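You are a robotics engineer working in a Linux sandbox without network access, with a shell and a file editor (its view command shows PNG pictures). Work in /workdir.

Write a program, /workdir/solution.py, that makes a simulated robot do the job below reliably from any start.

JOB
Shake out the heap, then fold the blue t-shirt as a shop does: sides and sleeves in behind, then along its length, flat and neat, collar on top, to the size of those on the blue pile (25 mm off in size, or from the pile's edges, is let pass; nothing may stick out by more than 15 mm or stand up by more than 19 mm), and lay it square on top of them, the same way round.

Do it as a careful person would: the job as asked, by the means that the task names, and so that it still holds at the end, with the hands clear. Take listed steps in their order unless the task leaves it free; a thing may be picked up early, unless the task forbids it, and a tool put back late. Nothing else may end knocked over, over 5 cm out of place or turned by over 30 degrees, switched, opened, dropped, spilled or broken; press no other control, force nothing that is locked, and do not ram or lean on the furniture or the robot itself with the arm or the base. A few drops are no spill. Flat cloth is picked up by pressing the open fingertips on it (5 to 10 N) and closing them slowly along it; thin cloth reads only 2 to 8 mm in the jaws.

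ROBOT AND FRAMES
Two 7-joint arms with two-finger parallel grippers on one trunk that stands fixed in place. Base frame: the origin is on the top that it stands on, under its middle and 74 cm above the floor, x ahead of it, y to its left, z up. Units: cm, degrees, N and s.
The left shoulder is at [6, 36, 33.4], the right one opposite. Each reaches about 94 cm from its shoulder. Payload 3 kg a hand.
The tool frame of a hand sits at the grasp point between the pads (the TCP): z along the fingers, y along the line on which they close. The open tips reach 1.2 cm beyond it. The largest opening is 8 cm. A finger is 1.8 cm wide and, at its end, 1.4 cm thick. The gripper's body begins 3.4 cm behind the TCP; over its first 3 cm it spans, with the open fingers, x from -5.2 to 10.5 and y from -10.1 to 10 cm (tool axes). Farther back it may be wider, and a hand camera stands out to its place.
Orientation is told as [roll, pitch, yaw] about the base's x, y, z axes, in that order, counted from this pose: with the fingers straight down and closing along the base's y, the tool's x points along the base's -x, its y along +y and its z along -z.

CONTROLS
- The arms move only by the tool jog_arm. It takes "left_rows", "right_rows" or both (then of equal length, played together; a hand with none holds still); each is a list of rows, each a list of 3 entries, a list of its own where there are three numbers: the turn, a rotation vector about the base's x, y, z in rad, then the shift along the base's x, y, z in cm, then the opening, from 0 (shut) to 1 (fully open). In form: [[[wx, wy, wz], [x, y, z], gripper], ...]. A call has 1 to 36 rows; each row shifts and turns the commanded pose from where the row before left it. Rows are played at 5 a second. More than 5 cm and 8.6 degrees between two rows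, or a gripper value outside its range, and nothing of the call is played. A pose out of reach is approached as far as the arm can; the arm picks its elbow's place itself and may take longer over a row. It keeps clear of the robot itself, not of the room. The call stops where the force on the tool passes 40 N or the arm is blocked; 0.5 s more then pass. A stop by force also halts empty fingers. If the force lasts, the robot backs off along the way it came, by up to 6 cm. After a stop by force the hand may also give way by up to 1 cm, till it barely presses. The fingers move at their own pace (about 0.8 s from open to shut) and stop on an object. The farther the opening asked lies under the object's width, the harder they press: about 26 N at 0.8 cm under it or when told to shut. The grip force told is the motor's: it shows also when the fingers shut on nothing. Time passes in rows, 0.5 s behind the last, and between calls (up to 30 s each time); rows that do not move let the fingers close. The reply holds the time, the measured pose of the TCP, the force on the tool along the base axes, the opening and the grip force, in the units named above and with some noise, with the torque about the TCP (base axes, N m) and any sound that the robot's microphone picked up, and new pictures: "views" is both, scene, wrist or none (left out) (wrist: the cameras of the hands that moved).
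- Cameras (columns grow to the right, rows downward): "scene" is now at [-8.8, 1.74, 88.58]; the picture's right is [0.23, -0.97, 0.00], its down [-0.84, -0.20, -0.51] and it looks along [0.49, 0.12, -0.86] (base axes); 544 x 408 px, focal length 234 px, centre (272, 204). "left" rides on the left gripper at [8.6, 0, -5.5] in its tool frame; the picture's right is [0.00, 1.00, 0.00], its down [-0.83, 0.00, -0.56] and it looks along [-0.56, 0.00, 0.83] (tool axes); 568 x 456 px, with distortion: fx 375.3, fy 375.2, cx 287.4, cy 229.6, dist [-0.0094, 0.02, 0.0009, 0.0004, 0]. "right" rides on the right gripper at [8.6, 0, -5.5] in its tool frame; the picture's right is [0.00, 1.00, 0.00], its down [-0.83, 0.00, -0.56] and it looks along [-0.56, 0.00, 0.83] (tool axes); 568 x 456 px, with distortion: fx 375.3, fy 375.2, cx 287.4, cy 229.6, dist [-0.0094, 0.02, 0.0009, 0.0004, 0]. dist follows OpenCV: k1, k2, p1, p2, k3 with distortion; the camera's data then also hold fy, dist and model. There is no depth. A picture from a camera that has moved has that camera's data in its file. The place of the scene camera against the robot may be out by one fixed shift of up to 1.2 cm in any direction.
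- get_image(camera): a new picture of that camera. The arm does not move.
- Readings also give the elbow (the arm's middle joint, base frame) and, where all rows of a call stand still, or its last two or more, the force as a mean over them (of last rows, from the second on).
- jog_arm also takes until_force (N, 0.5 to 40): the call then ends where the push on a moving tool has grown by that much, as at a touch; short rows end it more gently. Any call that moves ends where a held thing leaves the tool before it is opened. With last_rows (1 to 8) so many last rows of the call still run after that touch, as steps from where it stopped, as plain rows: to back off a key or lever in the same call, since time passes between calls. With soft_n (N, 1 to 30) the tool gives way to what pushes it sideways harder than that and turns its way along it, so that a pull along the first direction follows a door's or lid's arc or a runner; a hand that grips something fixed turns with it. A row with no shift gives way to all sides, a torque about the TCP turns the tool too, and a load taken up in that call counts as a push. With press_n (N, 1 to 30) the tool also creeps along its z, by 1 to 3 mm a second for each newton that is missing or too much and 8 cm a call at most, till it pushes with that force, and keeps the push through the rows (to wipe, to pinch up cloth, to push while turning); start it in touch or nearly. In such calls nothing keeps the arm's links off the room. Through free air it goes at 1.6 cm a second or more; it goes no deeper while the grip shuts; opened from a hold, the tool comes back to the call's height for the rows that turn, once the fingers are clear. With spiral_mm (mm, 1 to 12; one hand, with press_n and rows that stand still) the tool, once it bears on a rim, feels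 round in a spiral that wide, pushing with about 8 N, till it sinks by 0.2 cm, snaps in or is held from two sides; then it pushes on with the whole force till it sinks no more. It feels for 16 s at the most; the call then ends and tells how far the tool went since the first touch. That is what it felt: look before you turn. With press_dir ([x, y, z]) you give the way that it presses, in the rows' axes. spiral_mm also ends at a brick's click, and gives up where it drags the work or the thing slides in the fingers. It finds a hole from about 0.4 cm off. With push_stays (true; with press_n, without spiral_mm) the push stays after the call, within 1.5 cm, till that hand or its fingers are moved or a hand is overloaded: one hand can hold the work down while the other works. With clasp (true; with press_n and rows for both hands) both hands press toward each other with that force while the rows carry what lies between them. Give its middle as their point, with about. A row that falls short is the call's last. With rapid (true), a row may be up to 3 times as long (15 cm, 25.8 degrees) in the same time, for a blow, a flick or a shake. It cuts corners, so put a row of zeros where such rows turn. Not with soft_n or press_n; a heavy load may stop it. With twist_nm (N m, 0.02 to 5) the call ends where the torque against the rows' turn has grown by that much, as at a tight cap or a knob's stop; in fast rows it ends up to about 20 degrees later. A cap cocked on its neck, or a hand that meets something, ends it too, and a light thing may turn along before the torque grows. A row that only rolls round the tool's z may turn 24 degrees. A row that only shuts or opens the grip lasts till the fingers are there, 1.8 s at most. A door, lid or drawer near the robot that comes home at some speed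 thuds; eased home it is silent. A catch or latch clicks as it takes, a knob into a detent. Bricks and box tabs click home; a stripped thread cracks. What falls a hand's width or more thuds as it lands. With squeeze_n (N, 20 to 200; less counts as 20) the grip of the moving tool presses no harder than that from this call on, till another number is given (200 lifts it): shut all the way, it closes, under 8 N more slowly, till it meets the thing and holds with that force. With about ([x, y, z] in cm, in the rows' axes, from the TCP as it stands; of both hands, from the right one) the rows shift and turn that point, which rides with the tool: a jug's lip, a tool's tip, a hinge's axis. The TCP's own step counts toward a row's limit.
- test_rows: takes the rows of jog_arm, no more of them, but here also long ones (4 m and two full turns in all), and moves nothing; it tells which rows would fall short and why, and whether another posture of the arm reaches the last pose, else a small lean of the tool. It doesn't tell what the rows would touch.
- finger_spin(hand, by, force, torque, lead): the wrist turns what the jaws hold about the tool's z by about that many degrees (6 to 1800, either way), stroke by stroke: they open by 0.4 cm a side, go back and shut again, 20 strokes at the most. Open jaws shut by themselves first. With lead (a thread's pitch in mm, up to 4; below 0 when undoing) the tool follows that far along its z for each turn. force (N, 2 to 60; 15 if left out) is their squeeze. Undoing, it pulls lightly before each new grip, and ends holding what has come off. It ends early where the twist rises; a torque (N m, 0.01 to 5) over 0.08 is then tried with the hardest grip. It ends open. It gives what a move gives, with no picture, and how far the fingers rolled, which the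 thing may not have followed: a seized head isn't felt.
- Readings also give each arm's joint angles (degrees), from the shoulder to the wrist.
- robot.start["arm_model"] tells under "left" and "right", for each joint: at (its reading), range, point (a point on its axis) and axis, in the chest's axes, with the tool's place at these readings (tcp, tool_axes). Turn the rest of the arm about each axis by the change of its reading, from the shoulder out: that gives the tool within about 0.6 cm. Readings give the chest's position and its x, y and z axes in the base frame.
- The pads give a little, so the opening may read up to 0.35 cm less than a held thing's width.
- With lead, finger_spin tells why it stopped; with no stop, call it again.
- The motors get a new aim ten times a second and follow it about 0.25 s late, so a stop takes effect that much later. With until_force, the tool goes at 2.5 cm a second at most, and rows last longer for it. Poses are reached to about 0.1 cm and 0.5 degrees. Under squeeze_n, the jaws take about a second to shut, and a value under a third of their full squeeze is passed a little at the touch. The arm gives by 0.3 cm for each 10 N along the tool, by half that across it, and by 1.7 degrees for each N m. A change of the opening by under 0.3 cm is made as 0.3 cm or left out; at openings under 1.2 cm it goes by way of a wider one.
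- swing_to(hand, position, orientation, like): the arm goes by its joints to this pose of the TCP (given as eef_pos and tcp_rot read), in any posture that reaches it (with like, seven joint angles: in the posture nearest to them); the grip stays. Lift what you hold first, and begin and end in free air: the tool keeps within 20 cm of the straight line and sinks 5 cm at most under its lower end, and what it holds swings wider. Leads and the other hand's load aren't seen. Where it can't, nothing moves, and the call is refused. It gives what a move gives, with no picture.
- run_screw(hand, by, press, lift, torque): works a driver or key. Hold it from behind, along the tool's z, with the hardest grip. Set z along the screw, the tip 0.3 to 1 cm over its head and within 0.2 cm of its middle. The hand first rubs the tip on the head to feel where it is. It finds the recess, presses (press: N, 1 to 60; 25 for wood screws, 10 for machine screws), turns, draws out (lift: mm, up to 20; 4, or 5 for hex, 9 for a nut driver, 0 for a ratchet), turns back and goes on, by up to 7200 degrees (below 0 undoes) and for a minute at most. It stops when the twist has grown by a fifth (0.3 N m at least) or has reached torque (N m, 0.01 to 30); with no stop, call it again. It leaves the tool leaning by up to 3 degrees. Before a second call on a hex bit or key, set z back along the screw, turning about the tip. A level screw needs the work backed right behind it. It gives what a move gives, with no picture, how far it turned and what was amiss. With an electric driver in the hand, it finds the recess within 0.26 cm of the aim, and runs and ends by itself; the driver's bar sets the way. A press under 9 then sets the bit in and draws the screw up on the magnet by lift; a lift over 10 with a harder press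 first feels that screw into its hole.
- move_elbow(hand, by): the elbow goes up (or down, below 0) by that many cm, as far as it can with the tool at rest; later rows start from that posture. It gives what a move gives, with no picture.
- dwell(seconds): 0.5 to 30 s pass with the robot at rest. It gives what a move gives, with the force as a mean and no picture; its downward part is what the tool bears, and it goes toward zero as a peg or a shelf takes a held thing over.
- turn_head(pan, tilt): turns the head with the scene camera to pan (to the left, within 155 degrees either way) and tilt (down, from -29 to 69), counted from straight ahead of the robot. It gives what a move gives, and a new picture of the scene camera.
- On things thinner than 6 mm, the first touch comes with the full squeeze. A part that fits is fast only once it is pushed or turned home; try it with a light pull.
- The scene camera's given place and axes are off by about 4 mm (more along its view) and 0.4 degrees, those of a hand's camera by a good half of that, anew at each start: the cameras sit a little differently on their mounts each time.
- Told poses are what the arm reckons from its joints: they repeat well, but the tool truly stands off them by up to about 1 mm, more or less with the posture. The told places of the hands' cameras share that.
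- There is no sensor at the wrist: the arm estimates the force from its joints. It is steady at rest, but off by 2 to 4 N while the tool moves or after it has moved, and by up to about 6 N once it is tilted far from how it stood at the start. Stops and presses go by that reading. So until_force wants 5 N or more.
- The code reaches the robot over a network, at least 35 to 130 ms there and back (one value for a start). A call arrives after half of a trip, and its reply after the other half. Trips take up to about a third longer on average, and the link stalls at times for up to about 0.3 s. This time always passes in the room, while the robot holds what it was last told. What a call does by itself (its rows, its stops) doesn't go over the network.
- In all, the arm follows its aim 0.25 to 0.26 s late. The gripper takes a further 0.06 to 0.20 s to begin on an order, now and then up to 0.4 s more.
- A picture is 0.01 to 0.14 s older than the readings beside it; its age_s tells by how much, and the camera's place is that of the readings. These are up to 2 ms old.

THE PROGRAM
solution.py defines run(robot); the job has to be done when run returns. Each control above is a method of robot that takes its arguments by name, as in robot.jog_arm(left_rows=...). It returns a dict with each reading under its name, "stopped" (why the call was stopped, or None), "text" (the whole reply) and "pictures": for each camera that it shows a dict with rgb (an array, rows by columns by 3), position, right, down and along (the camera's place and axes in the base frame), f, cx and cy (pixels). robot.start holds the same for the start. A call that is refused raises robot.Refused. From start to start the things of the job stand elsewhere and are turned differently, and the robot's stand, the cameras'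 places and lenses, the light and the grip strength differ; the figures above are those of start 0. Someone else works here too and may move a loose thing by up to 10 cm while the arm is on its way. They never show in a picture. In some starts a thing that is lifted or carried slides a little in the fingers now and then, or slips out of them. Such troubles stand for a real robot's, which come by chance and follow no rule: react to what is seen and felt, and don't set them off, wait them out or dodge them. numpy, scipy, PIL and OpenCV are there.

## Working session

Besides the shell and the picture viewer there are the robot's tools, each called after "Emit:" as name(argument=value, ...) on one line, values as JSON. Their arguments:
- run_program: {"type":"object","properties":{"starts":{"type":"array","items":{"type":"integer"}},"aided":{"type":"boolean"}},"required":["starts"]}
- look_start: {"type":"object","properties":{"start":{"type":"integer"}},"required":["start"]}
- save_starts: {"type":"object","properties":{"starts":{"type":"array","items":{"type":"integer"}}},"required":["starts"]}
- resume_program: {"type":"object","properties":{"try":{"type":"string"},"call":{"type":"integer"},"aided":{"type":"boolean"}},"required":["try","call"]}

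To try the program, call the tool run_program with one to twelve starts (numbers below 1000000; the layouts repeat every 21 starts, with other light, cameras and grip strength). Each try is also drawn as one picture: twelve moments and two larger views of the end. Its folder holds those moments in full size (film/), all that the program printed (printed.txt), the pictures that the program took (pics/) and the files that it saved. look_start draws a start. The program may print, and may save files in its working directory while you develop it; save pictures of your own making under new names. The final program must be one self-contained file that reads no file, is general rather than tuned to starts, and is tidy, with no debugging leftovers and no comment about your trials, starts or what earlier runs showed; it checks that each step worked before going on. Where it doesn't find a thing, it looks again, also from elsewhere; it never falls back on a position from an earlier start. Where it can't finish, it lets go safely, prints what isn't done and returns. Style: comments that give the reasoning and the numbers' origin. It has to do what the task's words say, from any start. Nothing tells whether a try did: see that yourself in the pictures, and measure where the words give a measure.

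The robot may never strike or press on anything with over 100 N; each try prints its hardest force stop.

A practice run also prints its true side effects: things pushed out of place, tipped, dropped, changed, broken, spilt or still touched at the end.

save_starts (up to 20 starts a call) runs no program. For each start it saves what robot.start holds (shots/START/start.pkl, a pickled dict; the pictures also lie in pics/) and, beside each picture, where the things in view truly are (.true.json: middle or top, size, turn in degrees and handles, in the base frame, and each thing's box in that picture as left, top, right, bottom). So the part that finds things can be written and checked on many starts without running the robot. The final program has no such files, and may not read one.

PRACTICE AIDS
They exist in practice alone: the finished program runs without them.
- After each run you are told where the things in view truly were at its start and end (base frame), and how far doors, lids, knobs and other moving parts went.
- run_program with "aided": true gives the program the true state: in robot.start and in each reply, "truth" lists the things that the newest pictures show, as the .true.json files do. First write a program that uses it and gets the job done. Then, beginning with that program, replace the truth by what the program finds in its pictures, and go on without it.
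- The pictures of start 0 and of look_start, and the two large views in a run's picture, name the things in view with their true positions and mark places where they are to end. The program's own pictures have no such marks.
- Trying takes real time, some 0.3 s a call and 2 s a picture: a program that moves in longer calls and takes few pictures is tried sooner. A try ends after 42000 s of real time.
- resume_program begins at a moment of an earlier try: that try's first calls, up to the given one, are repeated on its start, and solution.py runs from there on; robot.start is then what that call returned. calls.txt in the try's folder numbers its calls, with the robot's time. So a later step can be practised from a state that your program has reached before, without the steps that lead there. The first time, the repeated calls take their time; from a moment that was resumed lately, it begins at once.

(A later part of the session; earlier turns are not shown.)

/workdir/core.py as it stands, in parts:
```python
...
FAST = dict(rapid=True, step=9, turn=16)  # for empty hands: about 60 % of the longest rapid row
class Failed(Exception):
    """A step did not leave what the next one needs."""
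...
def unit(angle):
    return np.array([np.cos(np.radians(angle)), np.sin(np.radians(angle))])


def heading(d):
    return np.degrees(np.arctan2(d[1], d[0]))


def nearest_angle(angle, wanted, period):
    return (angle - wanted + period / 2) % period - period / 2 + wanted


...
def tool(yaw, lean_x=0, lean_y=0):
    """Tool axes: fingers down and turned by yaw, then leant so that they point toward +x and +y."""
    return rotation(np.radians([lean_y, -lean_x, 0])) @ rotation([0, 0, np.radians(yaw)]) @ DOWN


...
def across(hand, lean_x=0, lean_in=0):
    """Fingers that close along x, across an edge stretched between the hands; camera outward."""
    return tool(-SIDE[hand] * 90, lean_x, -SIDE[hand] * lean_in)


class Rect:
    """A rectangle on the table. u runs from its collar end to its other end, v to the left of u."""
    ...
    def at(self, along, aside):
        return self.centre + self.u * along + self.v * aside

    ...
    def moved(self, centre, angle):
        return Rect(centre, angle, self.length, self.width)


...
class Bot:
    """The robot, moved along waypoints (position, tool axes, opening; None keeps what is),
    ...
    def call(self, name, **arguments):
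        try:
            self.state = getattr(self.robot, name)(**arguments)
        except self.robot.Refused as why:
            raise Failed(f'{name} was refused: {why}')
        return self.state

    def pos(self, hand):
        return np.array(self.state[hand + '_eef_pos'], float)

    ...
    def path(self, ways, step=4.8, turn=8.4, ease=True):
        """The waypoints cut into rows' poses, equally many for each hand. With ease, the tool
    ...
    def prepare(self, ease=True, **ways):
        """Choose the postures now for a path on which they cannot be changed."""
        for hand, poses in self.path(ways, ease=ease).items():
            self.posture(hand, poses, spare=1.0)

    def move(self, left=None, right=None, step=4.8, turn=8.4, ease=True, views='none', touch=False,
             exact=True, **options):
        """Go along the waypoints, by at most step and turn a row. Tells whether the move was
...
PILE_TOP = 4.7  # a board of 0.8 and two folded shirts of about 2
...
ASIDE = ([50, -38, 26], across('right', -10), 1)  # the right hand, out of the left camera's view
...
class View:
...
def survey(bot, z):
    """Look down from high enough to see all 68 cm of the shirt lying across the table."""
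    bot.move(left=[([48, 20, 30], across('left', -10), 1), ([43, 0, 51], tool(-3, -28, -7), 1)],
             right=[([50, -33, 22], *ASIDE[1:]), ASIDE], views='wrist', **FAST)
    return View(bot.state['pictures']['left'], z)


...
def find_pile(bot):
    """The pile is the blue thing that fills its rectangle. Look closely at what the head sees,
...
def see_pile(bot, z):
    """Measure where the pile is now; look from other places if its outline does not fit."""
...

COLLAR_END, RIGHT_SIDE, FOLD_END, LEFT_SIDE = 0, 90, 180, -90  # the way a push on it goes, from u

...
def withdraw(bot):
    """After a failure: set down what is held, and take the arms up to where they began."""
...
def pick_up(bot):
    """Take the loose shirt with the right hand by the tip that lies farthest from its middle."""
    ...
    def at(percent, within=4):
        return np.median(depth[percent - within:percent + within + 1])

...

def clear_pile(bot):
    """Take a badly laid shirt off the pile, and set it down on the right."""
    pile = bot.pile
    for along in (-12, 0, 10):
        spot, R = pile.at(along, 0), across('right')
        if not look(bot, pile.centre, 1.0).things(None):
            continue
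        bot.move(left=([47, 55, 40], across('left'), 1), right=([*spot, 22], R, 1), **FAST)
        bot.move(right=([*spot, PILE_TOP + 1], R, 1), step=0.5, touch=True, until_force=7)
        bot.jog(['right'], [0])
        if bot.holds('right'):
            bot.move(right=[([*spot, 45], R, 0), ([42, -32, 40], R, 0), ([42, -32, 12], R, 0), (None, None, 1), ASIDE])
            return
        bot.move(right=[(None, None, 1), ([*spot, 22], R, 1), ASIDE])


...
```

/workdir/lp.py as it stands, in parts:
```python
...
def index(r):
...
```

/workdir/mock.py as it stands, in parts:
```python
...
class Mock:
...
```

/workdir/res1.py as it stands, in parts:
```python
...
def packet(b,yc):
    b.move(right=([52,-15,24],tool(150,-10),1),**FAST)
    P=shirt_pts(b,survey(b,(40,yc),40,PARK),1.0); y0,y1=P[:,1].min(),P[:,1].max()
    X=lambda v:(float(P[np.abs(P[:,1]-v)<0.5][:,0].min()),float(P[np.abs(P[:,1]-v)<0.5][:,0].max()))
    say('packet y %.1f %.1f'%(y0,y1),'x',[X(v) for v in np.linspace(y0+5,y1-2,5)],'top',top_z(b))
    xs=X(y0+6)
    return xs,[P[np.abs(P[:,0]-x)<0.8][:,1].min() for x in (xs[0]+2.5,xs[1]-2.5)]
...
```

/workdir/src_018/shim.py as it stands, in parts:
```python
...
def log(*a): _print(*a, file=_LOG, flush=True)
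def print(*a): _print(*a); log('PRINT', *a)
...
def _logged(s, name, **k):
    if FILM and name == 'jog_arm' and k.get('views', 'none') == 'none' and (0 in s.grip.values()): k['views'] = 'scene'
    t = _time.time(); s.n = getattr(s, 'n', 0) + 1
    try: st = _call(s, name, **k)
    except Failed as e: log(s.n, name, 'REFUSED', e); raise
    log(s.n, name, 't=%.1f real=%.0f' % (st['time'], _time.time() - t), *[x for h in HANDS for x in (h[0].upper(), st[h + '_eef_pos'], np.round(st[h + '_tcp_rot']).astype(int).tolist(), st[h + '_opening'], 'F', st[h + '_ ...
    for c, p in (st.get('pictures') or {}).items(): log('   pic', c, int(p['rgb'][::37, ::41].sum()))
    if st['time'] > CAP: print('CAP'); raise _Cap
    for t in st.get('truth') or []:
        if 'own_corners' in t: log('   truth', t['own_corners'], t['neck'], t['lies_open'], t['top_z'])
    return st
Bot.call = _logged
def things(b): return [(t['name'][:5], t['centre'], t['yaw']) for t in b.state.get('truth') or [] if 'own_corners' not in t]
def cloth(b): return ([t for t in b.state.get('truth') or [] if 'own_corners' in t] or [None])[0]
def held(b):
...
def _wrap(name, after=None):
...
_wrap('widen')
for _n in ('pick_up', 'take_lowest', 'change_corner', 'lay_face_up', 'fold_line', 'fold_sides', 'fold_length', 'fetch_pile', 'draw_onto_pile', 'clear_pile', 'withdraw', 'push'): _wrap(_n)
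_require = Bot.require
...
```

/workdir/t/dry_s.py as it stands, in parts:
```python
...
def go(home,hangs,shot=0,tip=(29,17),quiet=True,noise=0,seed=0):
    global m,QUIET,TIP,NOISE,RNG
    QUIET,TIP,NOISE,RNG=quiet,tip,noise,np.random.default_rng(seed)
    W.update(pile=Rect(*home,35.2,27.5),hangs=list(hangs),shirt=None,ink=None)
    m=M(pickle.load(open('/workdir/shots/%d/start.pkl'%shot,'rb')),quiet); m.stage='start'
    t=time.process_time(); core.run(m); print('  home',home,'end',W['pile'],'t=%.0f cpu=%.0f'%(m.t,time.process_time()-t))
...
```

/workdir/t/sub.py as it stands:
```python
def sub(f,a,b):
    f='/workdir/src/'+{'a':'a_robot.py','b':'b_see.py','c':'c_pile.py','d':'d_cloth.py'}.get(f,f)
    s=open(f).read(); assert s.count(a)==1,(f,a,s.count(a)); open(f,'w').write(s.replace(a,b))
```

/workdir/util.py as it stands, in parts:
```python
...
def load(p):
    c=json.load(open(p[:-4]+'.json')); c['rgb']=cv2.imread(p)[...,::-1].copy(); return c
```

```bash
cd /workdir && python3 - <<'E'
s=open('src/c_pile.py').read()
i=s.index('COLLAR_END, RIGHT_SIDE')
new='''# The pile is slid by the left hand's open fingers, flat against one face. A pose is (x, y, angle).
# A push is (face, ahead, aside, turn): face is the way it goes, counted from the pile's u.
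# A board pushed at a spot beside its middle turns by spot * way / r^2, where r is how far from the
# middle it bears on the table. While that spot lies between the fingers, it follows the hand.
BEARING = 330  # r^2, for a board that bears near its corners
SLANT = 0.2  # aside over ahead; more, and the fingers would slide along the face


def offset(x, y, angle, ahead, aside):
    cos, sin = unit(angle)
    return x + ahead * cos - aside * sin, y + ahead * sin + aside * cos


def slid(pose, push, t=1.0):
    """The pile's pose after that share of the push."""
    (x, y, angle), (face, ahead, aside, turn) = pose, push
    return (*offset(x, y, angle + face + turn * t / 2, ahead * t, aside * t), angle + turn * t)


def halves(pile, face):
    """How far the face is from the middle, and half its length. The collar's tips don't count."""
    a, b = pile.length / 2 - 0.5, pile.width / 2
    return np.where(face % 180, b, a), np.where(face % 180, a, b)


def possible(pile, face, ahead, aside, turn):
    """The nearest push that the pile follows. The fingers, 5.4 cm to each side, both meet the face
    till they are half way to its corner, and the push may act 3.5 cm farther out."""
    depth, width = halves(pile, face)
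    aside, most = np.clip(aside, -SLANT * ahead, SLANT * ahead), (width / 2 + 3.5) * ahead
    turn = np.clip(turn, *(np.degrees((s * most - depth * aside) / BEARING) for s in (-1, 1)))
    return np.array([face, ahead, aside, turn])


def fingers(pile, pose, push, t, gap=0):
    """Where the TCP is during the push, and the way it pushes. The fingertips stand 2 cm ahead of it."""
    (x, y, angle), (face, ahead, aside, turn) = slid(pose, push, t), push
    depth, width = halves(pile, face)
    spot = np.clip(-(BEARING * np.radians(turn) + depth * aside) / ahead, -width / 2, width / 2)
    return (*offset(x, y, angle + face, -depth - gap - 2.05, spot), angle + face)


def clear(bot, pose, push, least_y):
    """Whether the pile keeps on the table, left of least_y and off the left arm's foot, which is
    9.5 cm in radius, and whether the arm can do the push."""
    pile, (foot_x, foot_y), ok = bot.pile, bot.arm['left'].shoulder[:2], True

    def from_foot(x, y, angle):
        along, aside = offset(0, 0, -angle, foot_x - x, foot_y - y)
        return np.hypot(np.maximum(abs(along) - pile.length / 2, 0), np.maximum(abs(aside) - pile.width / 2, 0))

    for t in np.linspace(0, 1, 6):
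        x, y, angle = slid(pose, push, t)
        cos, sin = abs(unit(angle))
        ok = ok & (x < 47) & (y < 68) & (y - sin * pile.length / 2 - cos * pile.width / 2 > least_y)
        ok &= from_foot(x, y, angle) > min(10.8, from_foot(*pile.centre, pile.angle) - 0.2)
        x, y, way = fingers(pile, pose, push, t)
        wrist = np.hypot(*offset(x - foot_x, y - foot_y, way, -13, 0))
        outward = abs(nearest_angle(way - heading((x - foot_x, y - foot_y)), 0, 360)) < 50  # twists the forearm
        ok &= (27 < wrist) & (wrist < 70) & ~outward & (y > least_y + 10)
    return ok


def miss(pose, goal):
    """How far a pose is off, in cm; 3 degrees shift the pile's corners by about 1 cm."""
    return np.sqrt((pose[0] - goal.centre[0]) ** 2 + (pose[1] - goal.centre[1]) ** 2 + (pose[2] - goal.angle) ** 2 / 9)


def next_push(bot, goal, least_y):
    """Try all rows of up to three pushes, the last aimed at the goal and the others from a fixed
    choice, and give the first push of the best row."""
    pile = bot.pile
    face, ahead, slant, bend = (a.ravel() for a in np.meshgrid(
        (0, 90, 180, 270), (2, 4, 7, 11, 15, 20, 26, 33, 40), (-0.15, 0, 0.15), (-2.6, -1.3, 0, 1.3, 2.6)))
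    choice = possible(pile, face, ahead, slant * ahead, bend * ahead)
    poses, cost, first, rows = np.r_[pile.centre, pile.angle][:, None], np.zeros(1), None, []
    for number in (1, 2, 3):
        x, y, angle = poses
        way, middle = goal.centre[:, None] - [x, y], (angle + goal.angle) / 2
        face = 90 * np.round((heading(way) - middle) / 90)
        ahead, aside = offset(0, 0, -middle - face, *way)
        last = possible(pile, face, np.maximum(ahead, 0.3), aside, goal.angle - angle)
        # A push is worth 0.7 cm of error; long ones and a last one that turns sharply are less exact.
        total = cost + 0.7 * number + miss(slid(poses, last), goal) + (last[1] + 10 * abs(last[3]) / last[1]) / 80
        total[~clear(bot, poses, last, least_y)] = np.inf
        rows += [(total[k], (last if first is None else first)[:, k]) for k in np.argsort(total)[:1]]
        if number < 3:
            i, k = np.nonzero(clear(bot, poses[:, :, None], choice[:, None], least_y))
            first = choice[:, k] if first is None else first[:, i]
            poses, cost = np.array(slid(poses[:, i], choice[:, k])), cost[i] + choice[1, k] / 80
    total, push = min(rows, key=lambda row: row[0])
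    if total == np.inf:
        raise Failed('there is no way to push the pile')
    return push


def slide_pile(bot, push):
    pile, foot = bot.pile, bot.arm['left'].shoulder[:2]
    pose = (*pile.centre, pile.angle)

    def hand(t, gap, z):
        # Leant by 38 degrees, the gripper's body stays off the shirts, and at z = 1.7 the fingertips
        # bear on the board. Higher up, the hand stands out from the shoulder so as not to fold the arm.
        *p, way = fingers(pile, pose, push, t, gap)
        wrist = p - 13 * unit(way) - foot
        out = max(0, 25 + 0.6 * z - np.linalg.norm(wrist))
        return np.r_[p + out * unit(heading(p - foot)), z], tool(way - 182, *38 * unit(way)), 1

    down, slide = hand(0, 2.5, 1.7), [hand(t, 0, 1.7) for t in np.linspace(0, 1, 9)]
    away = [hand(1, 2.5, 2), hand(1, 3.5, 10), hand(1, 3.5, 17)]
    bot.move(left=hand(0, 3.5, 17), ease=False, **FAST)
    bot.prepare(ease=False, left=[down] + slide + away)
    bot.move(left=hand(0, 3.5, 10), ease=False)
    if bot.move(left=down, ease=False, step=1, touch=True, until_force=10):
        raise Failed('something lies where the fingers should go down')
    for t, part in ((0.5, slide), (1, away)):  # half way is the best guess if the push is cut short
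        *centre, angle = slid(pose, push, t)
        bot.pile = pile.moved(centre, angle)
        bot.move(left=part, ease=False, step=1.5 if part is slide else 4.8)


def steer(bot, goal, least_y, z):
    """Push and look till the pile is within about 1 cm of the goal; after five pushes, 2 cm do."""
    mishaps = 0
    for pushes in range(9):
        if miss((*bot.pile.centre, bot.pile.angle), goal) < (1.2 if pushes < 5 else 2.2):
            return
        try:
            slide_pile(bot, next_push(bot, goal, least_y))
        except Failed as why:
            print('A push went wrong:', why)
            withdraw(bot)
            mishaps += 1
        see_pile(bot, z)
        if mishaps > 1:
            break
    if miss((*bot.pile.centre, bot.pile.angle), goal) > 3:
        raise Failed('the pile could not be brought to its place')


def fetch_pile(bot, packet):
    """Bring the pile in line with the folded shirt, collar end toward it. The gap of 9 cm leaves
    room for the hands, and for the shirt's lower half to straighten before it meets the pile.
    Nearer than x = 40, the right arm would meet the left one over the pile."""
    see_pile(bot, PILE_TOP)
    bot.home = bot.pile
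    x, y = packet.at(packet.length / 2, 0)
    steer(bot, bot.pile.moved((np.clip(x, 40.5, 44), y + 9 + bot.pile.length / 2), 90), y + 3, PILE_TOP)


def return_pile(bot, z):
    steer(bot, bot.home, -12, z)
    bot.home = None

'''
open('src/c_pile.py','w').write(s[:i]+new)
E
./mk; cat > t/plan.py <<'E'
import sys,time,pickle; sys.path.insert(0,'/workdir')
import numpy as np, core
from core import *
from mock import Mock
np.set_printoptions(precision=1,suppress=True,linewidth=200)
Rect.__repr__=lambda s:'Rect(%.1f %.1f a=%.1f)'%(*s.centre,s.angle)
rng=np.random.default_rng(0); NOISE=float(sys.argv[1]) if len(sys.argv)>1 else 0
def see(bot,z):
    bot.move(left=([bot.pile.centre[0]+9,bot.pile.centre[1],45],tool(0,-34),1),right=ASIDE,exact=False,**FAST)
    p=bot.pile; bot.pile=p.moved(p.centre+rng.normal(0,NOISE,2),p.angle+rng.normal(0,3*NOISE))
core.see_pile=see
_s=core.slide_pile
def sl(bot,push):
    _s(bot,push); print('    ',push,'->',bot.pile)
core.slide_pile=sl
for h in [(35.3,59.9,1.2),(35.1,62.1,4.9),(34.9,48.6,-1.1),(32.6,62.5,-12.3),(35.3,51.7,1.7),(33.6,56.4,-5.6),(32.2,59.8,14.2),(33,49,-10),(35,49,14)]:
    m=Mock(pickle.load(open('/workdir/shots/0/start.pkl','rb')),True); b=Bot(m); b.pile=Rect(h[:2],h[2],35.2,27.5)
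    t=time.process_time(); print(h); fetch_pile(b,Rect((41.3,-19.7),92,31.3,26.8)); print('   back'); return_pile(b,6.5); print('   cpu %.1f t=%.0f'%(time.process_time()-t,m.t))
E
python3 t/plan.py
```

```text
(35.3, 59.9, 1.2)
     [90.   7.  -1.1  9.1] -> Rect(35.6 67.0 a=10.3)
     [270.   20.    0.   41.8] -> Rect(46.0 49.9 a=52.1)
     [-180.    27.6    3.9   37.9] -> Rect(40.8 22.5 a=90.0)
   back
     [  0.   11.    0.  -19.8] -> Rect(42.6 33.4 a=70.2)
     [180.   20.    3.  -44.9] -> Rect(31.4 16.6 a=25.3)
     [ 0. 15.  0.  0.] -> Rect(45.0 23.0 a=25.3)
     [ 90.   38.2   1.  -24.1] -> Rect(35.3 59.9 a=1.2)
   cpu 3.0 t=105
(35.1, 62.1, 4.9)
     [270.   20.    3.   34.7] -> Rect(45.4 44.7 a=39.6)
     [180.   15.   -2.2  33.7] -> Rect(35.3 33.5 a=73.3)
     [ 0.   7.  -1.1 15.7] -> Rect(37.4 40.2 a=89.0)
     [-180.    17.7    3.5    1. ] -> Rect(40.8 22.5 a=90.0)
   back
     [  0.   15.   -2.2 -19.5] -> Rect(45.5 36.9 a=70.5)
     [ 90.    7.    1.1 -17.2] -> Rect(38.8 39.3 a=53.3)
     [270.  11.   0. -23.] -> Rect(46.2 31.1 a=30.3)
     [ 90.   32.9   1.2 -25.4] -> Rect(35.1 62.1 a=4.9)
   cpu 3.0 t=110
(34.9, 48.6, -1.1)
     [90. 20.  3. 26.] -> Rect(27.8 67.6 a=24.9)
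     [270.   20.    3.   34.7] -> Rect(43.5 54.8 a=59.6)
     [-180.    31.8    5.8   30.4] -> Rect(40.8 22.5 a=90.0)
   back
     [  0.  20.   0. -26.] -> Rect(45.3 42.0 a=64.0)
     [ 90.   26.   -3.9 -33.8] -> Rect(28.9 62.6 a=30.2)
     [-90.   15.1   2.3 -31.3] -> Rect(34.9 48.6 a=-1.1)
   cpu 2.5 t=93
(32.6, 62.5, -12.3)
     [90.   4.   0.   5.2] -> Rect(33.3 66.4 a=-7.1)
     [270.   26.    3.9  45.1] -> Rect(44.0 42.4 a=38.0)
     [180.   11.   -1.6  24.7] -> Rect(35.7 35.0 a=62.7)
     [ 0.   7.  -1.1 15.7] -> Rect(39.0 41.3 a=78.4)
     [-180.    18.4    3.6   11.6] -> Rect(40.8 22.5 a=90.0)
   back
     [  0.  20.   0. -26.] -> Rect(45.3 42.0 a=64.0)
     [ 90.   15.    2.2 -36.8] -> Rect(33.0 50.9 a=27.2)
     [270.   15.    0.  -31.4] -> Rect(36.0 36.2 a=-4.1)
     [90. 26.  0.  0.] -> Rect(37.8 62.1 a=-4.1)
     [180.    5.2   0.4  -8.2] -> Rect(32.6 62.5 a=-12.3)
   cpu 4.3 t=134
(35.3, 51.7, 1.7)
     [90.  15.   2.2 19.5] -> Rect(30.1 66.0 a=21.2)
     [270.   20.    3.   34.7] -> Rect(44.9 52.2 a=55.9)
     [-180.    29.6    4.7   34.1] -> Rect(40.8 22.5 a=90.0)
   back
     [  0.  20.   0. -26.] -> Rect(45.3 42.0 a=64.0)
     [ 90.   15.    2.2 -36.8] -> Rect(33.0 50.9 a=27.2)
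     [270.   11.    1.6 -27. ] -> Rect(37.2 40.6 a=0.3)
     [90.  11.1  1.7  1.4] -> Rect(35.3 51.7 a=1.7)
   cpu 3.0 t=102
(33.6, 56.4, -5.6)
     [90.  11.  -1.6 27. ] -> Rect(33.7 67.5 a=21.4)
     [270.   15.   -2.2  36.8] -> Rect(41.6 54.5 a=58.1)
     [270.    2.   -0.3   2.6] -> Rect(43.2 53.3 a=60.7)
     [-180.    30.3    5.4   29.3] -> Rect(40.8 22.5 a=90.0)
   back
     [  0.  20.   0. -26.] -> Rect(45.3 42.0 a=64.0)
     [0.  4.  0.6 0. ] -> Rect(46.5 45.9 a=64.0)
     [ 90.   26.   -3.9 -45.1] -> Rect(32.2 68.0 a=18.9)
     [-90.   11.6   0.1 -24.5] -> Rect(33.6 56.4 a=-5.6)
   cpu 3.4 t=116
(32.2, 59.8, 14.2)
     [90.   7.  -1.1 17.2] -> Rect(30.5 66.7 a=31.4)
     [270.  20.   0.  26.] -> Rect(44.4 52.4 a=57.4)
     [-180.    29.7    4.8   32.6] -> Rect(40.8 22.5 a=90.0)
   back
     [90.   2.  -0.3  0. ] -> Rect(38.8 22.8 a=90.0)
     [  0.  20.  -3. -26.] -> Rect(46.2 41.7 a=64.0)
     [ 90.   26.   -3.9 -45.1] -> Rect(31.9 63.7 a=18.9)
     [-90.    3.8  -0.8  -4.7] -> Rect(32.2 59.8 a=14.2)
   cpu 2.9 t=98
(33, 49, -10)
     [90.  15.  -2.2 36.8] -> Rect(33.0 64.2 a=26.8)
     [270.  20.   0.  26.] -> Rect(45.8 48.8 a=52.8)
     [-180.    26.5    3.6   37.1] -> Rect(40.7 22.5 a=89.9)
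   back
     [  0.  20.   0. -26.] -> Rect(45.3 42.0 a=63.9)
     [180.   11.    0.  -19.8] -> Rect(38.8 33.1 a=44.1)
     [270.   15.   -2.2 -26. ] -> Rect(44.6 19.1 a=18.1)
     [ 90.   30.6   6.1 -28.1] -> Rect(36.3 49.2 a=-10.0)
     [90.   4.  -0.6  9.8] -> Rect(37.3 53.2 a=-0.2)
     [-90.    4.5  -0.9  -7.3] -> Rect(36.1 48.7 a=-7.5)
     [90.   4.  -0.6  9.8] -> Rect(36.9 52.7 a=2.3)
     [-90.    3.9  -0.8  -6.3] -> Rect(36.0 48.8 a=-4.1)
     [90.   4.  -0.6  5.2] -> Rect(36.7 52.7 a=1.1)Traceback (most recent call last):
  File "/workdir/t/plan.py", line 18, in <module>
    t=time.process_time(); print(h); fetch_pile(b,Rect((41.3,-19.7),92,31.3,26.8)); print('   back'); return_pile(b,6.5); print('   cpu %.1f t=%.0f'%(time.process_time()-t,m.t))
                                                                                                      ~~~~~~~~~~~^^^^^^^
  File "/workdir/core.py", line 696, in return_pile
    steer(bot, bot.home, -12, z)
    ~~~~~^^^^^^^^^^^^^^^^^^^^^^^
  File "/workdir/core.py", line 682, in steer
    raise Failed('the pile could not be brought to its place')
core.Failed: the pile could not be brought to its place
```

```bash
cd /workdir && python3 - <<'E'
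s=open('src/c_pile.py').read()
i=s.index('def next_push'); j=s.index('def slide_pile')
new='''def next_push(bot, goal, least_y):
    """Try all series of up to four pushes, the last aimed at the goal and the others from a fixed
    choice, and give the first push of the best series."""
    pile = bot.pile
    face, ahead, slant, bend = (a.ravel() for a in np.meshgrid(
        (0, 90, 180, 270), (2, 4, 7, 10, 13, 17, 21, 26, 32, 39), (-0.17, 0, 0.17), (-2.6, -1.3, 0, 1.3, 2.6)))
    choice = possible(pile, face, ahead, slant * ahead, bend * ahead)
    poses, cost, first = np.r_[pile.centre, pile.angle][:, None], np.ones(1), None
    least, best = np.inf, None
    for number in range(1, 5):
        x, y, angle = poses
        way, middle = goal.centre[:, None] - [x, y], (angle + goal.angle) / 2
        face = 90 * np.round((heading(way) - middle) / 90)
        ahead, aside = offset(0, 0, -middle - face, *way)
        last = possible(pile, face, np.maximum(ahead, 0.3), aside, goal.angle - angle)
        # A push costs 1, a little more if it is long or, as the last, turns sharply; each cm left over costs 2.
        total = cost + (last[1] + 10 * abs(last[3]) / last[1]) / 60 + 2 * np.maximum(miss(slid(poses, last), goal), 0.3)
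        total[~clear(bot, poses, last, least_y)] = np.inf
        if total.min(initial=np.inf) < least:
            least, best = total.min(), (last if first is None else first)[:, total.argmin()]
        if number == 4 or least < number + 2.5:  # no longer series can be better
            break
        i, k = np.nonzero(clear(bot, poses[:, :, None], choice[:, None], least_y))
        first = choice[:, k] if first is None else first[:, i]
        poses, cost = np.array(slid(poses[:, i], choice[:, k])), cost[i] + 1 + choice[1, k] / 60
        order = np.argsort(cost)  # of the ways to the same 1.5 cm and 4 degrees, keep the cheapest
        keep = order[np.unique(np.round(poses[:, order].T / [1.5, 1.5, 4]) @ [1e6, 1e3, 1], return_index=True)[1]]
        poses, cost, first = poses[:, keep], cost[keep], first[:, keep]
    if best is None:
        raise Failed('there is no way to push the pile')
    return best


'''
open('src/c_pile.py','w').write(s[:i]+new+s[j:])
E
./mk; python3 t/plan.py
```

```text
(35.3, 59.9, 1.2)
     [270.   21.    3.6  35.4] -> Rect(45.5 41.2 a=36.6)
     [180.   13.   -2.2  30. ] -> Rect(35.7 32.4 a=66.6)
     [ 0.   7.  -1.2 16.1] -> Rect(38.7 38.8 a=82.7)
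     [-180.    16.1    3.1    7.3] -> Rect(40.8 22.5 a=90.0)
   back
     [180.    7.    1.2 -16.1] -> Rect(40.9 15.4 a=73.9)
     [  0.   13.    2.2 -30. ] -> Rect(45.8 27.7 a=43.9)
     [ 90.   21.    0.  -43.9] -> Rect(37.9 47.2 a=-0.1)
     [90.  12.7  2.5  1.3] -> Rect(35.3 59.9 a=1.2)
   cpu 16.4 t=108
(35.1, 62.1, 4.9)
     [270.   21.    3.6  35.4] -> Rect(46.5 44.1 a=40.3)
     [180.   13.   -2.2  30. ] -> Rect(37.3 34.7 a=70.3)
     [ 0.   4.  -0.7  9.2] -> Rect(38.9 38.3 a=79.5)
     [-180.    15.6    3.1   10.5] -> Rect(40.6 22.6 a=90.0)
   back
     [180.    4.    0.7  -9.2] -> Rect(41.0 18.5 a=80.8)
     [  0.   13.    2.2 -30. ] -> Rect(44.3 31.3 a=50.8)
     [ 90.   21.    0.  -43.9] -> Rect(34.2 49.7 a=6.9)
     [90.  12.3 -2.2 -2. ] -> Rect(35.1 62.1 a=4.9)
   cpu 16.5 t=108
(34.9, 48.6, -1.1)
     [90.  17.  -2.9 42.5] -> Rect(31.8 65.6 a=41.4)
     [270.   17.    0.   22.1] -> Rect(45.2 55.2 a=63.5)
     [-180.    32.8    3.1   26.5] -> Rect(40.8 22.5 a=90.0)
   back
     [  0.   17.    0.  -30.6] -> Rect(45.2 38.9 a=59.4)
     [ 90.   21.    0.  -43.9] -> Rect(32.5 55.6 a=15.4)
     [-90.    7.3   1.5 -16.5] -> Rect(34.8 48.6 a=-1.1)
   cpu 1.7 t=90
(32.6, 62.5, -12.3)
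     [270.    7.    1.2  11.8] -> Rect(33.0 55.4 a=-0.5)
     [90.  13.   2.2 21.9] -> Rect(28.5 67.8 a=21.4)
     [270.   21.    3.6  35.4] -> Rect(44.5 53.8 a=56.8)
     [-180.    31.     5.3   33.2] -> Rect(40.8 22.5 a=90.0)
   back
     [  0.   17.    0.  -30.6] -> Rect(45.2 38.9 a=59.4)
     [0.  4.  0.7 0. ] -> Rect(46.7 42.7 a=59.4)
     [ 90.   26.   -4.4 -43.8] -> Rect(34.4 66.1 a=15.5)
     [180.   10.    1.7 -23.1] -> Rect(24.5 63.7 a=-7.5)
     [ 0.   8.1  0.2 -4.8] -> Rect(32.6 62.5 a=-12.3)
   cpu 22.5 t=128
(35.3, 51.7, 1.7)
     [90.  13.  -2.2 32.5] -> Rect(33.4 64.7 a=34.2)
     [270.   13.    0.   27.2] -> Rect(43.0 56.0 a=61.4)
     [-180.    33.     6.1   28.6] -> Rect(40.8 22.5 a=90.0)
   back
     [  0.   17.    0.  -30.6] -> Rect(45.2 38.9 a=59.4)
     [ 90.   26.   -4.4 -33.8] -> Rect(30.9 61.1 a=25.6)
     [-90.   10.2   2.  -23.9] -> Rect(35.3 51.7 a=1.7)
   cpu 1.7 t=90
(33.6, 56.4, -5.6)
     [90.  10.  -1.7 25. ] -> Rect(34.1 66.5 a=19.4)
     [270.   17.    0.   35.6] -> Rect(44.4 53.0 a=54.9)
     [-180.    30.1    5.7   35.1] -> Rect(40.8 22.5 a=90.0)
   back
     [  0.   17.    0.  -30.6] -> Rect(45.2 38.9 a=59.4)
     [ 90.   21.    0.  -43.9] -> Rect(32.5 55.6 a=15.4)
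     [90.  10.  -1.7  0. ] -> Rect(31.5 65.7 a=15.4)
     [-90.    9.5   1.3 -21. ] -> Rect(33.6 56.4 a=-5.6)
   cpu 8.9 t=98
(32.2, 59.8, 14.2)
     [270.   17.    2.9  28.7] -> Rect(42.9 46.2 a=42.9)
     [180.   13.    0.   23.4] -> Rect(35.3 35.7 a=66.3)
     [ 0.   7.  -1.2 16.1] -> Rect(38.4 42.1 a=82.4)
     [-180.    19.3    3.7    7.6] -> Rect(40.8 22.5 a=90.0)
   back
     [  0.   17.    0.  -30.6] -> Rect(45.2 38.9 a=59.4)
     [ 90.   21.    0.  -43.9] -> Rect(32.5 55.6 a=15.4)
     [90.   4.1 -0.8 -1.2] -> Rect(32.2 59.8 a=14.2)
   cpu 4.8 t=95
(33, 49, -10)
     [90.  17.  -2.9 42.5] -> Rect(32.5 66.2 a=32.5)
     [270.   13.    0.   27.2] -> Rect(41.9 57.2 a=59.7)
     [180.   17.    0.   30.6] -> Rect(37.5 40.8 a=90.3)
     [-180.    18.3    3.2   -0.3] -> Rect(40.8 22.5 a=90.0)
   back
     [180.    7.    1.2 -16.1] -> Rect(40.9 15.4 a=73.9)
     [  0.   17.    2.9 -22.1] -> Rect(46.1 31.9 a=51.8)
     [ 90.   26.   -4.4 -43.8] -> Rect(37.0 56.6 a=7.9)
     [-90.    7.7  -1.5 -12.4] -> Rect(35.7 48.9 a=-4.5)
     [270.   32.    5.4   0. ] -> Rect(38.6 16.6 a=-4.5)
     [90.  31.5  6.3 -5.5] -> Rect(36.4 48.6 a=-10.0)
     [90.   4.  -0.7  0. ] -> Rect(37.7 52.4 a=-10.0)
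     [90.   2.  -0.3  5. ] -> Rect(38.3 54.3 a=-5.0)
     [-90.    6.   -1.2  -5. ] -> Rect(36.4 48.6 a=-10.0)Traceback (most recent call last):
  File "/workdir/t/plan.py", line 18, in <module>
    t=time.process_time(); print(h); fetch_pile(b,Rect((41.3,-19.7),92,31.3,26.8)); print('   back'); return_pile(b,6.5); print('   cpu %.1f t=%.0f'%(time.process_time()-t,m.t))
                                                                                                      ~~~~~~~~~~~^^^^^^^
  File "/workdir/core.py", line 701, in return_pile
    steer(bot, bot.home, -12, z)
    ~~~~~^^^^^^^^^^^^^^^^^^^^^^^
  File "/workdir/core.py", line 687, in steer
    raise Failed('the pile could not be brought to its place')
core.Failed: the pile could not be brought to its place
```

```bash
cd /workdir/t && python3 - <<'E'
from sub import sub
sub('shim.py',"        if 'own_corners' in t: log(","        if 'neck' in t: log(")
sub('shim.py',"if 'own_corners' not in t]","if 'own_corners' not in t]")
sub('shim.py',"or [] if 'own_corners' in t] or [None])[0]","or [] if 'neck' in t] or [None])[0]")
sub('shim.py',"'withdraw', 'push'): _wrap(_n)","'withdraw'): _wrap(_n)\n_wrap('slide_pile', lambda b, r, p: ('push', p, 'to', b.pile))")
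sub('d',"""            bot.move(right=[([*spot, 45], R, 0), ([42, -32, 40], R, 0), ([42, -32, 12], R, 0), (None, None, 1), ASIDE])
            return
        bot.move(right=[(None, None, 1), ([*spot, 22], R, 1), ASIDE])
""","""            return set_aside(bot)
        bot.move(right=[(None, None, 1), ([*spot, 22], R, 1), ASIDE])
""")
sub('d','''def clear_pile(bot):''','''def set_aside(bot):
    """Lift the shirt in the right hand till it hangs free, and lower it into a heap on the right."""
    p, high = bot.pos('right'), across('right', 10, 65)
    bot.move(right=[([max(p[0], 36), p[1], 35], None, 0), ([42, p[1] - 10, 80], high, 0), ([42, -27, 80], high, 0),
                    ([40, -31, 40], across('right'), 0), ([38, -33, 14], across('right'), 0), (None, None, 1), ASIDE])


def clear_pile(bot):''')
E
cd ..; cat > src/pushtest.py <<'E'

def run(robot):
    global BEARING, FILM
    FILM = False
    bot = Bot(robot)
    try:
        bot.call('turn_head', pan=0, tilt=55)
        bot.pile = find_pile(bot)
        pick_up(bot); set_aside(bot)
        survey(bot, 1.0)
        for BEARING in (330, 270):
            print('BEARING', BEARING)
            fetch_pile(bot, Rect((41.3, -19.7), 92, 31.3, 26.8))
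            print('FETCHED')
            steer(bot, bot.home, -12, PILE_TOP)
    except Failed as why: print('FAILED', why); withdraw(bot)
    except _Cap: pass
E
./mk src/shim.py src/pushtest.py; cd t; python3 - <<'E'
import sys; sys.path.insert(0,'/workdir')
import pickle,numpy as np
from core import *
from mock import Mock
for p,y in (((31,15,2),30),((40,10,7),90),((52,20,2),45),((30,0,2),120)):
    m=Mock(pickle.load(open('/workdir/shots/0/start.pkl','rb')),False); b=Bot(m)
    b.move(left=([47,42,40],across('left'),1),right=([p[0],p[1],22],tool(y),1),**FAST); b.move(right=(p,tool(y),0)); set_aside(b)
E
```

```text
   t=0 left [47. 42. 40.] q [ 16 -28 -21 135 -10  72 -89] min x -1 min y 23 q4 135 
   t=0 right [31. 15. 22.] q [ 29  14  36 121 -11  48  41] min x 3 min y -35 q4 142 
   t=2 right [31. 15.  2.] q [ 39  38  23 120 -31  28  55] min x 18 min y -24 q4 123 
   t=3 right [ 42. -18.  80.] q [ 20 -31 -11 101  55  84 -74] min x -2 min y -41 q4 121 WALL 
   swing right [  1 -30  -1 100  64  91 -77]
   t=10 right [ 50. -38.  26.] q [-21  -8  18 137   2  61 -94] min x -8 min y -45 q4 163 
   t=0 left [47. 42. 40.] q [ 16 -28 -21 135 -10  72 -89] min x -1 min y 23 q4 135 
   t=0 right [40. 10. 22.] q [ 30  13  25 121  -7  48 -31] min x 4 min y -35 q4 139 
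   t=2 right [40. 10.  7.] q [ 34  30  19 122 -18  31 -24] min x 19 min y -25 q4 122 
   t=3 right [ 42. -14.  80.] q [ 24 -30  -9 101  54  77 -71] min x -2 min y -41 q4 122 WALL 
   swing right [  7 -30   0 101  62  84 -75]
   t=9 right [ 50. -38.  26.] q [-14  -8  12 137   1  61 -94] min x -8 min y -46 q4 164 
   t=0 left [47. 42. 40.] q [ 16 -28 -21 135 -10  72 -89] min x -1 min y 23 q4 135 
   t=0 right [52. 20. 22.] q [ 33  40  24  79 -17  64  14] min x 7 min y -34 q4 134 
   t=2 right [52. 20.  2.] q [ 36  58  19  79 -22  47  17] min x 27 min y -18 q4 82 
   t=3 right [ 39. -32.  31.] q [ -7 -36  13 154   9  65 -90] min x -8 min y -46 q4 154 
   t=11 right [ 50. -38.  26.] q [-15  -8  12 137   1  61 -94] min x -4 min y -37 q4 164 
   t=0 left [47. 42. 40.] q [ 16 -28 -21 135 -10  72 -89] min x -1 min y 22 q4 135 
   t=0 right [30.  0. 22.] q [ 40 -10  17 148   4  42 -67] min x 1 min y -36 q4 151 
   t=2 right [30. -0.  2.] q [ 44  24   8 147 -19  10 -49] min x 9 min y -31 q4 150 
   t=4 right [41. -9. 76.] q [ 30 -31  -6 106  47  72 -71] min x -3 min y -41 q4 149 WALL 
   swing right [  1 -31  10 105  60  82 -78]
   t=9 right [ 50. -38.  26.] q [-21  -8  19 137   2  61 -94] min x -8 min y -45 q4 163 
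```

```bash
cd /workdir/t && python3 - <<'E'
from sub import sub
sub('d','''    """Lift the shirt in the right hand till it hangs free, and lower it into a heap on the right."""
    p, high = bot.pos('right'), across('right', 10, 65)
    bot.move(right=[([max(p[0], 36), p[1], 35], None, 0), ([42, p[1] - 10, 80], high, 0), ([42, -27, 80], high, 0),
                    ([40, -31, 40], across('right'), 0), ([38, -33, 14], across('right'), 0), (None, None, 1), ASIDE])
''','''    """Lift the shirt in the right hand till it hangs free, and lower it into a heap on the right."""
    p = bot.pos('right')
    bot.move(right=[([max(p[0], 36), p[1], 35], None, 0), ([46, 0, 80], across('right', 10, 65), 0),
                    ([46, -32, 70], across('right', 10, 20), 0), ([42, -36, 14], across('right', -10), 0), (None, None, 1), ASIDE])
''')
E
cd ..; ./mk src/shim.py src/pushtest.py; cd t; python3 - <<'E'
import sys; sys.path.insert(0,'/workdir')
import pickle,numpy as np
from core import *
from mock import Mock
for p,y in (((31,15,2),30),((40,10,7),90),((52,20,2),45),((30,0,2),120)):
    m=Mock(pickle.load(open('/workdir/shots/0/start.pkl','rb')),False); b=Bot(m)
    b.move(left=([47,42,40],across('left'),1),right=([p[0],p[1],22],tool(y),1),**FAST); b.move(right=(p,tool(y),0)); set_aside(b)
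E
cat dry_s.py
```

```text
   t=0 left [47. 42. 40.] q [ 16 -28 -21 135 -10  72 -89] min x -1 min y 23 q4 135 
   t=0 right [31. 15. 22.] q [ 29  14  36 121 -11  48  41] min x 3 min y -35 q4 142 
   t=2 right [31. 15.  2.] q [ 39  38  23 120 -31  28  55] min x 18 min y -24 q4 123 
   t=3 right [ 43. -35.  23.] q [  4 -20  -4 154   2  52 -92] min x -4 min y -39 q4 154 
   t=11 right [ 50. -38.  26.] q [  2  -7  -4 137  -1  61 -92] min x 7 min y -38 q4 157 
   t=0 left [47. 42. 40.] q [ 16 -28 -21 135 -10  72 -89] min x -1 min y 23 q4 135 
   t=0 right [40. 10. 22.] q [ 30  13  25 121  -7  48 -31] min x 4 min y -35 q4 139 
   t=2 right [40. 10.  7.] q [ 34  30  19 122 -18  31 -24] min x 19 min y -25 q4 122 
   t=3 right [ 42. -36.  14.] q [  6  -5  -6 157  -1  39 -89] min x -4 min y -40 q4 157 
   t=11 right [ 50. -38.  26.] q [  5  -8  -7 137  -2  61 -91] min x 10 min y -38 q4 152 
   t=0 left [47. 42. 40.] q [ 16 -28 -21 135 -10  72 -89] min x -1 min y 23 q4 135 
   t=0 right [52. 20. 22.] q [ 33  40  24  79 -17  64  14] min x 7 min y -34 q4 134 
   t=2 right [52. 20.  2.] q [ 36  58  19  79 -22  47  17] min x 27 min y -18 q4 82 
   t=3 right [ 42. -36.  19.] q [-11 -13  11 156   6  46 -94] min x -4 min y -39 q4 156 
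   t=11 right [ 50. -38.  26.] q [-13  -8  11 137   1  61 -93] min x 10 min y -37 q4 157 
   t=0 left [47. 42. 40.] q [ 16 -28 -21 135 -10  72 -89] min x -1 min y 22 q4 135 
   t=0 right [30.  0. 22.] q [ 40 -10  17 148   4  42 -67] min x 1 min y -36 q4 151 
   t=2 right [30. -0.  2.] q [ 44  24   8 147 -19  10 -49] min x 9 min y -31 q4 150 
   t=4 right [ 42. -36.  14.] q [ 12  -6 -12 157  -2  39 -89] min x -4 min y -40 q4 157 
   t=12 right [ 50. -38.  26.] q [ 11  -8 -13 137  -3  61 -91] min x 10 min y -38 q4 157 
import sys,time,pickle,copy; sys.path.insert(0,'/workdir')
import numpy as np, cv2, solution as core
from solution import both,Rect,MAP,heading,HANDS
from mock import Mock
np.set_printoptions(precision=1,suppress=True,linewidth=200)
Rect.__repr__=lambda s:'Rect(%.1f %.1f a=%.1f %.1fx%.1f)'%(*s.centre,s.angle,s.length,s.width)
W={'shirt':None,'ink':None,'pile':None,'hangs':[]}
def disc(c,r): return np.linalg.norm(MAP-c,axis=2)<r
def box(r): return r.outside(MAP)<0
def spike(a,b,w=8):
    a,b=np.array(a,float),np.array(b,float); r=Rect(a,heading(b-a)); q=r.local(MAP); L=np.linalg.norm(b-a)
    return (q[...,0]>0)&(np.abs(q[...,1])<w*(1-q[...,0]/L))
def fake(picture,points):
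    p=W['pile']; cloth=box(p); ink=box(Rect(p.at(8,0),p.angle,13,15))
    if W['shirt'] is not None: cloth=cloth|W['shirt']
    if W['ink'] is not None: ink=ink|W['ink']
    return cloth,ink
core.cloth_and_ink=fake
def before(name,f):
    g=getattr(core,name)
    def w(bot,*a,**k):
        if not QUIET: print('==',name,a if name in('push','take_lowest','change_corner') else '')
        m.stage=name; f(bot,*a,**k); return g(bot,*a,**k)
    setattr(core,name,w)
def after(name,f):
    g=getattr(core,name)
    def w(bot,*a,**k):
        r=g(bot,*a,**k); f(bot,*a,**k); return r
    setattr(core,name,w)
def S(shirt,ink=None): W['shirt'],W['ink']=shirt,ink
before('pick_up',lambda b:S(disc((43,10),9)|spike((43,10),TIP)))
before('take_lowest',lambda b,h:S(spike((46,-25),(47,3)) if h=='right' else spike((46,10),(48,-20))))
before('change_corner',lambda b,h,t,d:S(disc((40,0),12)|spike((40,0),(17,10) if h=='right' and t>0 else (24,-9) if h=='right' else (31,13))))
before('hold_up',lambda b:W.update(now=W['hangs'].pop(0)))
before('lay_face_up',lambda b:0)
before('fold_sides',lambda b:S(box(Rect((38,-6),90,58,30)),box(Rect((30,-10),90,2.5,14))))
before('see_strip',lambda b:S(box(Rect((40,-8),90,68,27)),box(Rect((40,-16),90,13,15))))
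before('fold_length',lambda b,t:0)
before('see_packet',lambda b,t:S(box(Rect((40,-25.3),90,33.5,27))))
before('draw_onto_pile',lambda b,p:0)
before('check_stack',lambda b,p:S(None))
before('clear_pile',lambda b:0)
before('push',lambda b,g,f:0)
def pushed(b,g,f):
    p=b.pile; W['pile']=p.moved(p.centre+RNG.normal(0,NOISE,2),p.angle+RNG.normal(0,3*NOISE)); print('   push',f,'->',W['pile'])
after('push',pushed)
H={'diagonal':(78,[2,8,16,40,43,42,41,37,31,22],0),'mirrored':(78,[2,8,16,40,43,42,41,37,31,22][::-1],0),'sleeves':(68,[6,40,55,54,53,52,51,50,49,50],.04),'sleeves-':(68,[6,40,55,54,53,52,51,50,49,50],0),'side':(58,[40,41,43,46,47,49,52,67,64,54],.04),'side-':(58,[40,41,43,46,47,49,52,67,64,54],0),'other':(45,[60]*10,0),'short':(68,[26]*10,0),'tangled':(68,[20]*10,0),'left':(58,[54,64,67,52,49,47,46,43,41,40],0)}
_widen=core.widen
core.widen=lambda b,span,**k:_widen(b,min(span,H[W['now']][0]) if span>70 else span,**k)
def outline(bot):
    s,d,i=H[W['now']]; return np.interp(np.arange(101),np.arange(5,100,10),d),i
core.hanging_outline=outline
class M(Mock):
    def jog_arm(s,**k):
        import io,contextlib
        f=io.StringIO()
        with contextlib.redirect_stdout(f): r=Mock.jog_arm(s,**k)
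        for l in f.getvalue().splitlines(): print(s.stage if QUIET else '',l)
        return r
def go(home,hangs,shot=0,tip=(29,17),quiet=True,noise=0,seed=0):
    global m,QUIET,TIP,NOISE,RNG
    QUIET,TIP,NOISE,RNG=quiet,tip,noise,np.random.default_rng(seed)
    W.update(pile=Rect(*home,35.2,27.5),hangs=list(hangs),shirt=None,ink=None)
    m=M(pickle.load(open('/workdir/shots/%d/start.pkl'%shot,'rb')),quiet); m.stage='start'
    t=time.process_time(); core.run(m); print('  home',home,'end',W['pile'],'t=%.0f cpu=%.0f'%(m.t,time.process_time()-t))
if __name__=='__main__':
    go(((35.1,51.9),1.7),['diagonal','side'],quiet=False)
```

```bash
cd /workdir/t && for f in dry.py dry_s.py; do sed -i "s/before('push',lambda b,g,f:0)/before('slide_pile',lambda b,p:0)/; s/def pushed(b,g,f):/def pushed(b,f):/; s/after('push',pushed)/after('slide_pile',pushed)/" $f; done; python3 -c "
from dry_s import *
go(((35.1,51.9),1.7),['diagonal','side'],noise=0.4)" 2>&1 | cut -c1-200 | tail -50
```

```text
  2 t=3 find_pile Rect(35.1 51.9 a=1.7 35.2x27.5) 
  7 t=14 pinch  [('right', array([31.5, 15.7,  1.4]), 0.4, 0.0)]
BEARING 330
 11 t=28 see_pile  (Rect(35.1 51.9 a=1.7 35.2x27.5), [])
 16 t=40 slide_pile  ('push', array([90. , 13. , -2.2, 32.5]), 'to', Rect(33.2 64.9 a=34.2 35.2x27.5))
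   push [90.  13.  -2.2 32.5] -> Rect(33.2 64.9 a=34.9 35.2x27.5)
 17 t=41 see_pile  (Rect(33.2 64.9 a=34.8 35.2x27.5), [])
 23 t=54 slide_pile  ('push', array([270. ,  13. ,   0. ,  27.2]), 'to', Rect(42.9 56.2 a=62.0 35.2x27.5))
   push [270.   13.    0.   27.2] -> Rect(43.0 56.0 a=62.4 35.2x27.5)
 24 t=57 see_pile  (Rect(42.9 56.0 a=62.4 35.2x27.5), [])
 29 t=71 slide_pile  ('push', array([-180. ,   33. ,    5.9,   27.6]), 'to', Rect(40.8 22.5 a=90.0 35.2x27.5))
   push [-180.    33.     5.9   27.6] -> Rect(41.3 22.9 a=89.2 35.2x27.5)
 30 t=73 see_pile  (Rect(41.3 22.9 a=89.2 35.2x27.5), [])
FETCHED
 35 t=83 slide_pile  ('push', array([180. ,   7. ,   1.2, -16.1]), 'to', Rect(41.3 15.8 a=73.0 35.2x27.5))
   push [180.    7.    1.2 -16.1] -> Rect(40.8 15.5 a=73.1 35.2x27.5)
 36 t=84 see_pile  (Rect(40.8 15.5 a=73.0 35.2x27.5), [])
 42 t=98 slide_pile  ('push', array([  0. ,  13. ,   2.2, -30. ]), 'to', Rect(45.9 27.7 a=43.1 35.2x27.5))
   push [  0.   13.    2.2 -30. ] -> Rect(44.9 27.6 a=41.6 35.2x27.5)
 43 t=100 see_pile  (Rect(44.9 27.6 a=41.6 35.2x27.5), [])
 48 t=112 slide_pile  ('push', array([ 90. ,  17. ,   2.9, -42.5]), 'to', Rect(36.3 42.6 a=-0.9 35.2x27.5))
   push [ 90.   17.    2.9 -42.5] -> Rect(36.0 42.4 a=-1.3 35.2x27.5)
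 49 t=114 see_pile  (Rect(36.1 42.4 a=-1.3 35.2x27.5), [])
 54 t=124 slide_pile  ('push', array([90. ,  9.5,  0.9,  3. ]), 'to', Rect(35.1 51.9 a=1.7 35.2x27.5))
   push [90.   9.5  0.9  3. ] -> Rect(35.3 52.3 a=1.5 35.2x27.5)
 55 t=126 see_pile  (Rect(35.3 52.3 a=1.3 35.2x27.5), [])
BEARING 270
 56 t=127 see_pile  (Rect(35.3 52.3 a=1.3 35.2x27.5), [])
 61 t=138 slide_pile  ('push', array([90. , 13. , -2.2, 33.8]), 'to', Rect(33.3 65.4 a=35.1 35.2x27.5))
   push [90.  13.  -2.2 33.8] -> Rect(33.9 65.1 a=35.5 35.2x27.5)
 62 t=140 see_pile  (Rect(33.9 65.1 a=35.7 35.2x27.5), [])
 68 t=153 slide_pile  ('push', array([270. ,  17. ,  -2.9,  22.1]), 'to', Rect(44.3 51.4 a=57.8 35.2x27.5))
   push [270.   17.   -2.9  22.1] -> Rect(44.7 51.4 a=56.9 35.2x27.5)
 69 t=156 see_pile  (Rect(44.7 51.4 a=57.0 35.2x27.5), [])
 74 t=168 slide_pile  ('push', array([-180. ,   28.8,    4.4,   33. ]), 'to', Rect(40.8 22.5 a=90.0 35.2x27.5))
   push [-180.    28.8    4.4   33. ] -> Rect(40.4 22.4 a=90.3 35.2x27.5)
 75 t=170 see_pile  (Rect(40.3 22.3 a=90.0 35.2x27.5), [])
FETCHED
 81 t=186 slide_pile  ('push', array([ 0., 39.,  0.,  0.]), 'to', Rect(40.3 61.3 a=90.0 35.2x27.5))
   push [ 0. 39.  0.  0.] -> Rect(39.9 61.2 a=89.8 35.2x27.5)
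 82 t=188 see_pile  (Rect(39.8 61.3 a=90.0 35.2x27.5), [])
 87 t=200 slide_pile  ('push', array([ 90. ,  17. ,   0. , -43.5]), 'to', Rect(24.0 67.6 a=46.5 35.2x27.5))
   push [ 90.   17.    0.  -43.5] -> Rect(24.3 67.7 a=47.0 35.2x27.5)
 88 t=202 see_pile  (Rect(24.3 67.7 a=46.9 35.2x27.5), [])
 94 t=217 slide_pile  ('push', array([-90. ,  18.5,   3.7, -45.7]), 'to', Rect(35.2 52.3 a=1.3 35.2x27.5))
   push [-90.   18.5   3.7 -45.7] -> Rect(35.0 52.2 a=2.2 35.2x27.5)
 95 t=219 see_pile  (Rect(35.0 52.2 a=2.1 35.2x27.5), [])
  home ((35.1, 51.9), 1.7) end Rect(35.0 52.2 a=2.2 35.2x27.5) t=219 cpu=11
```

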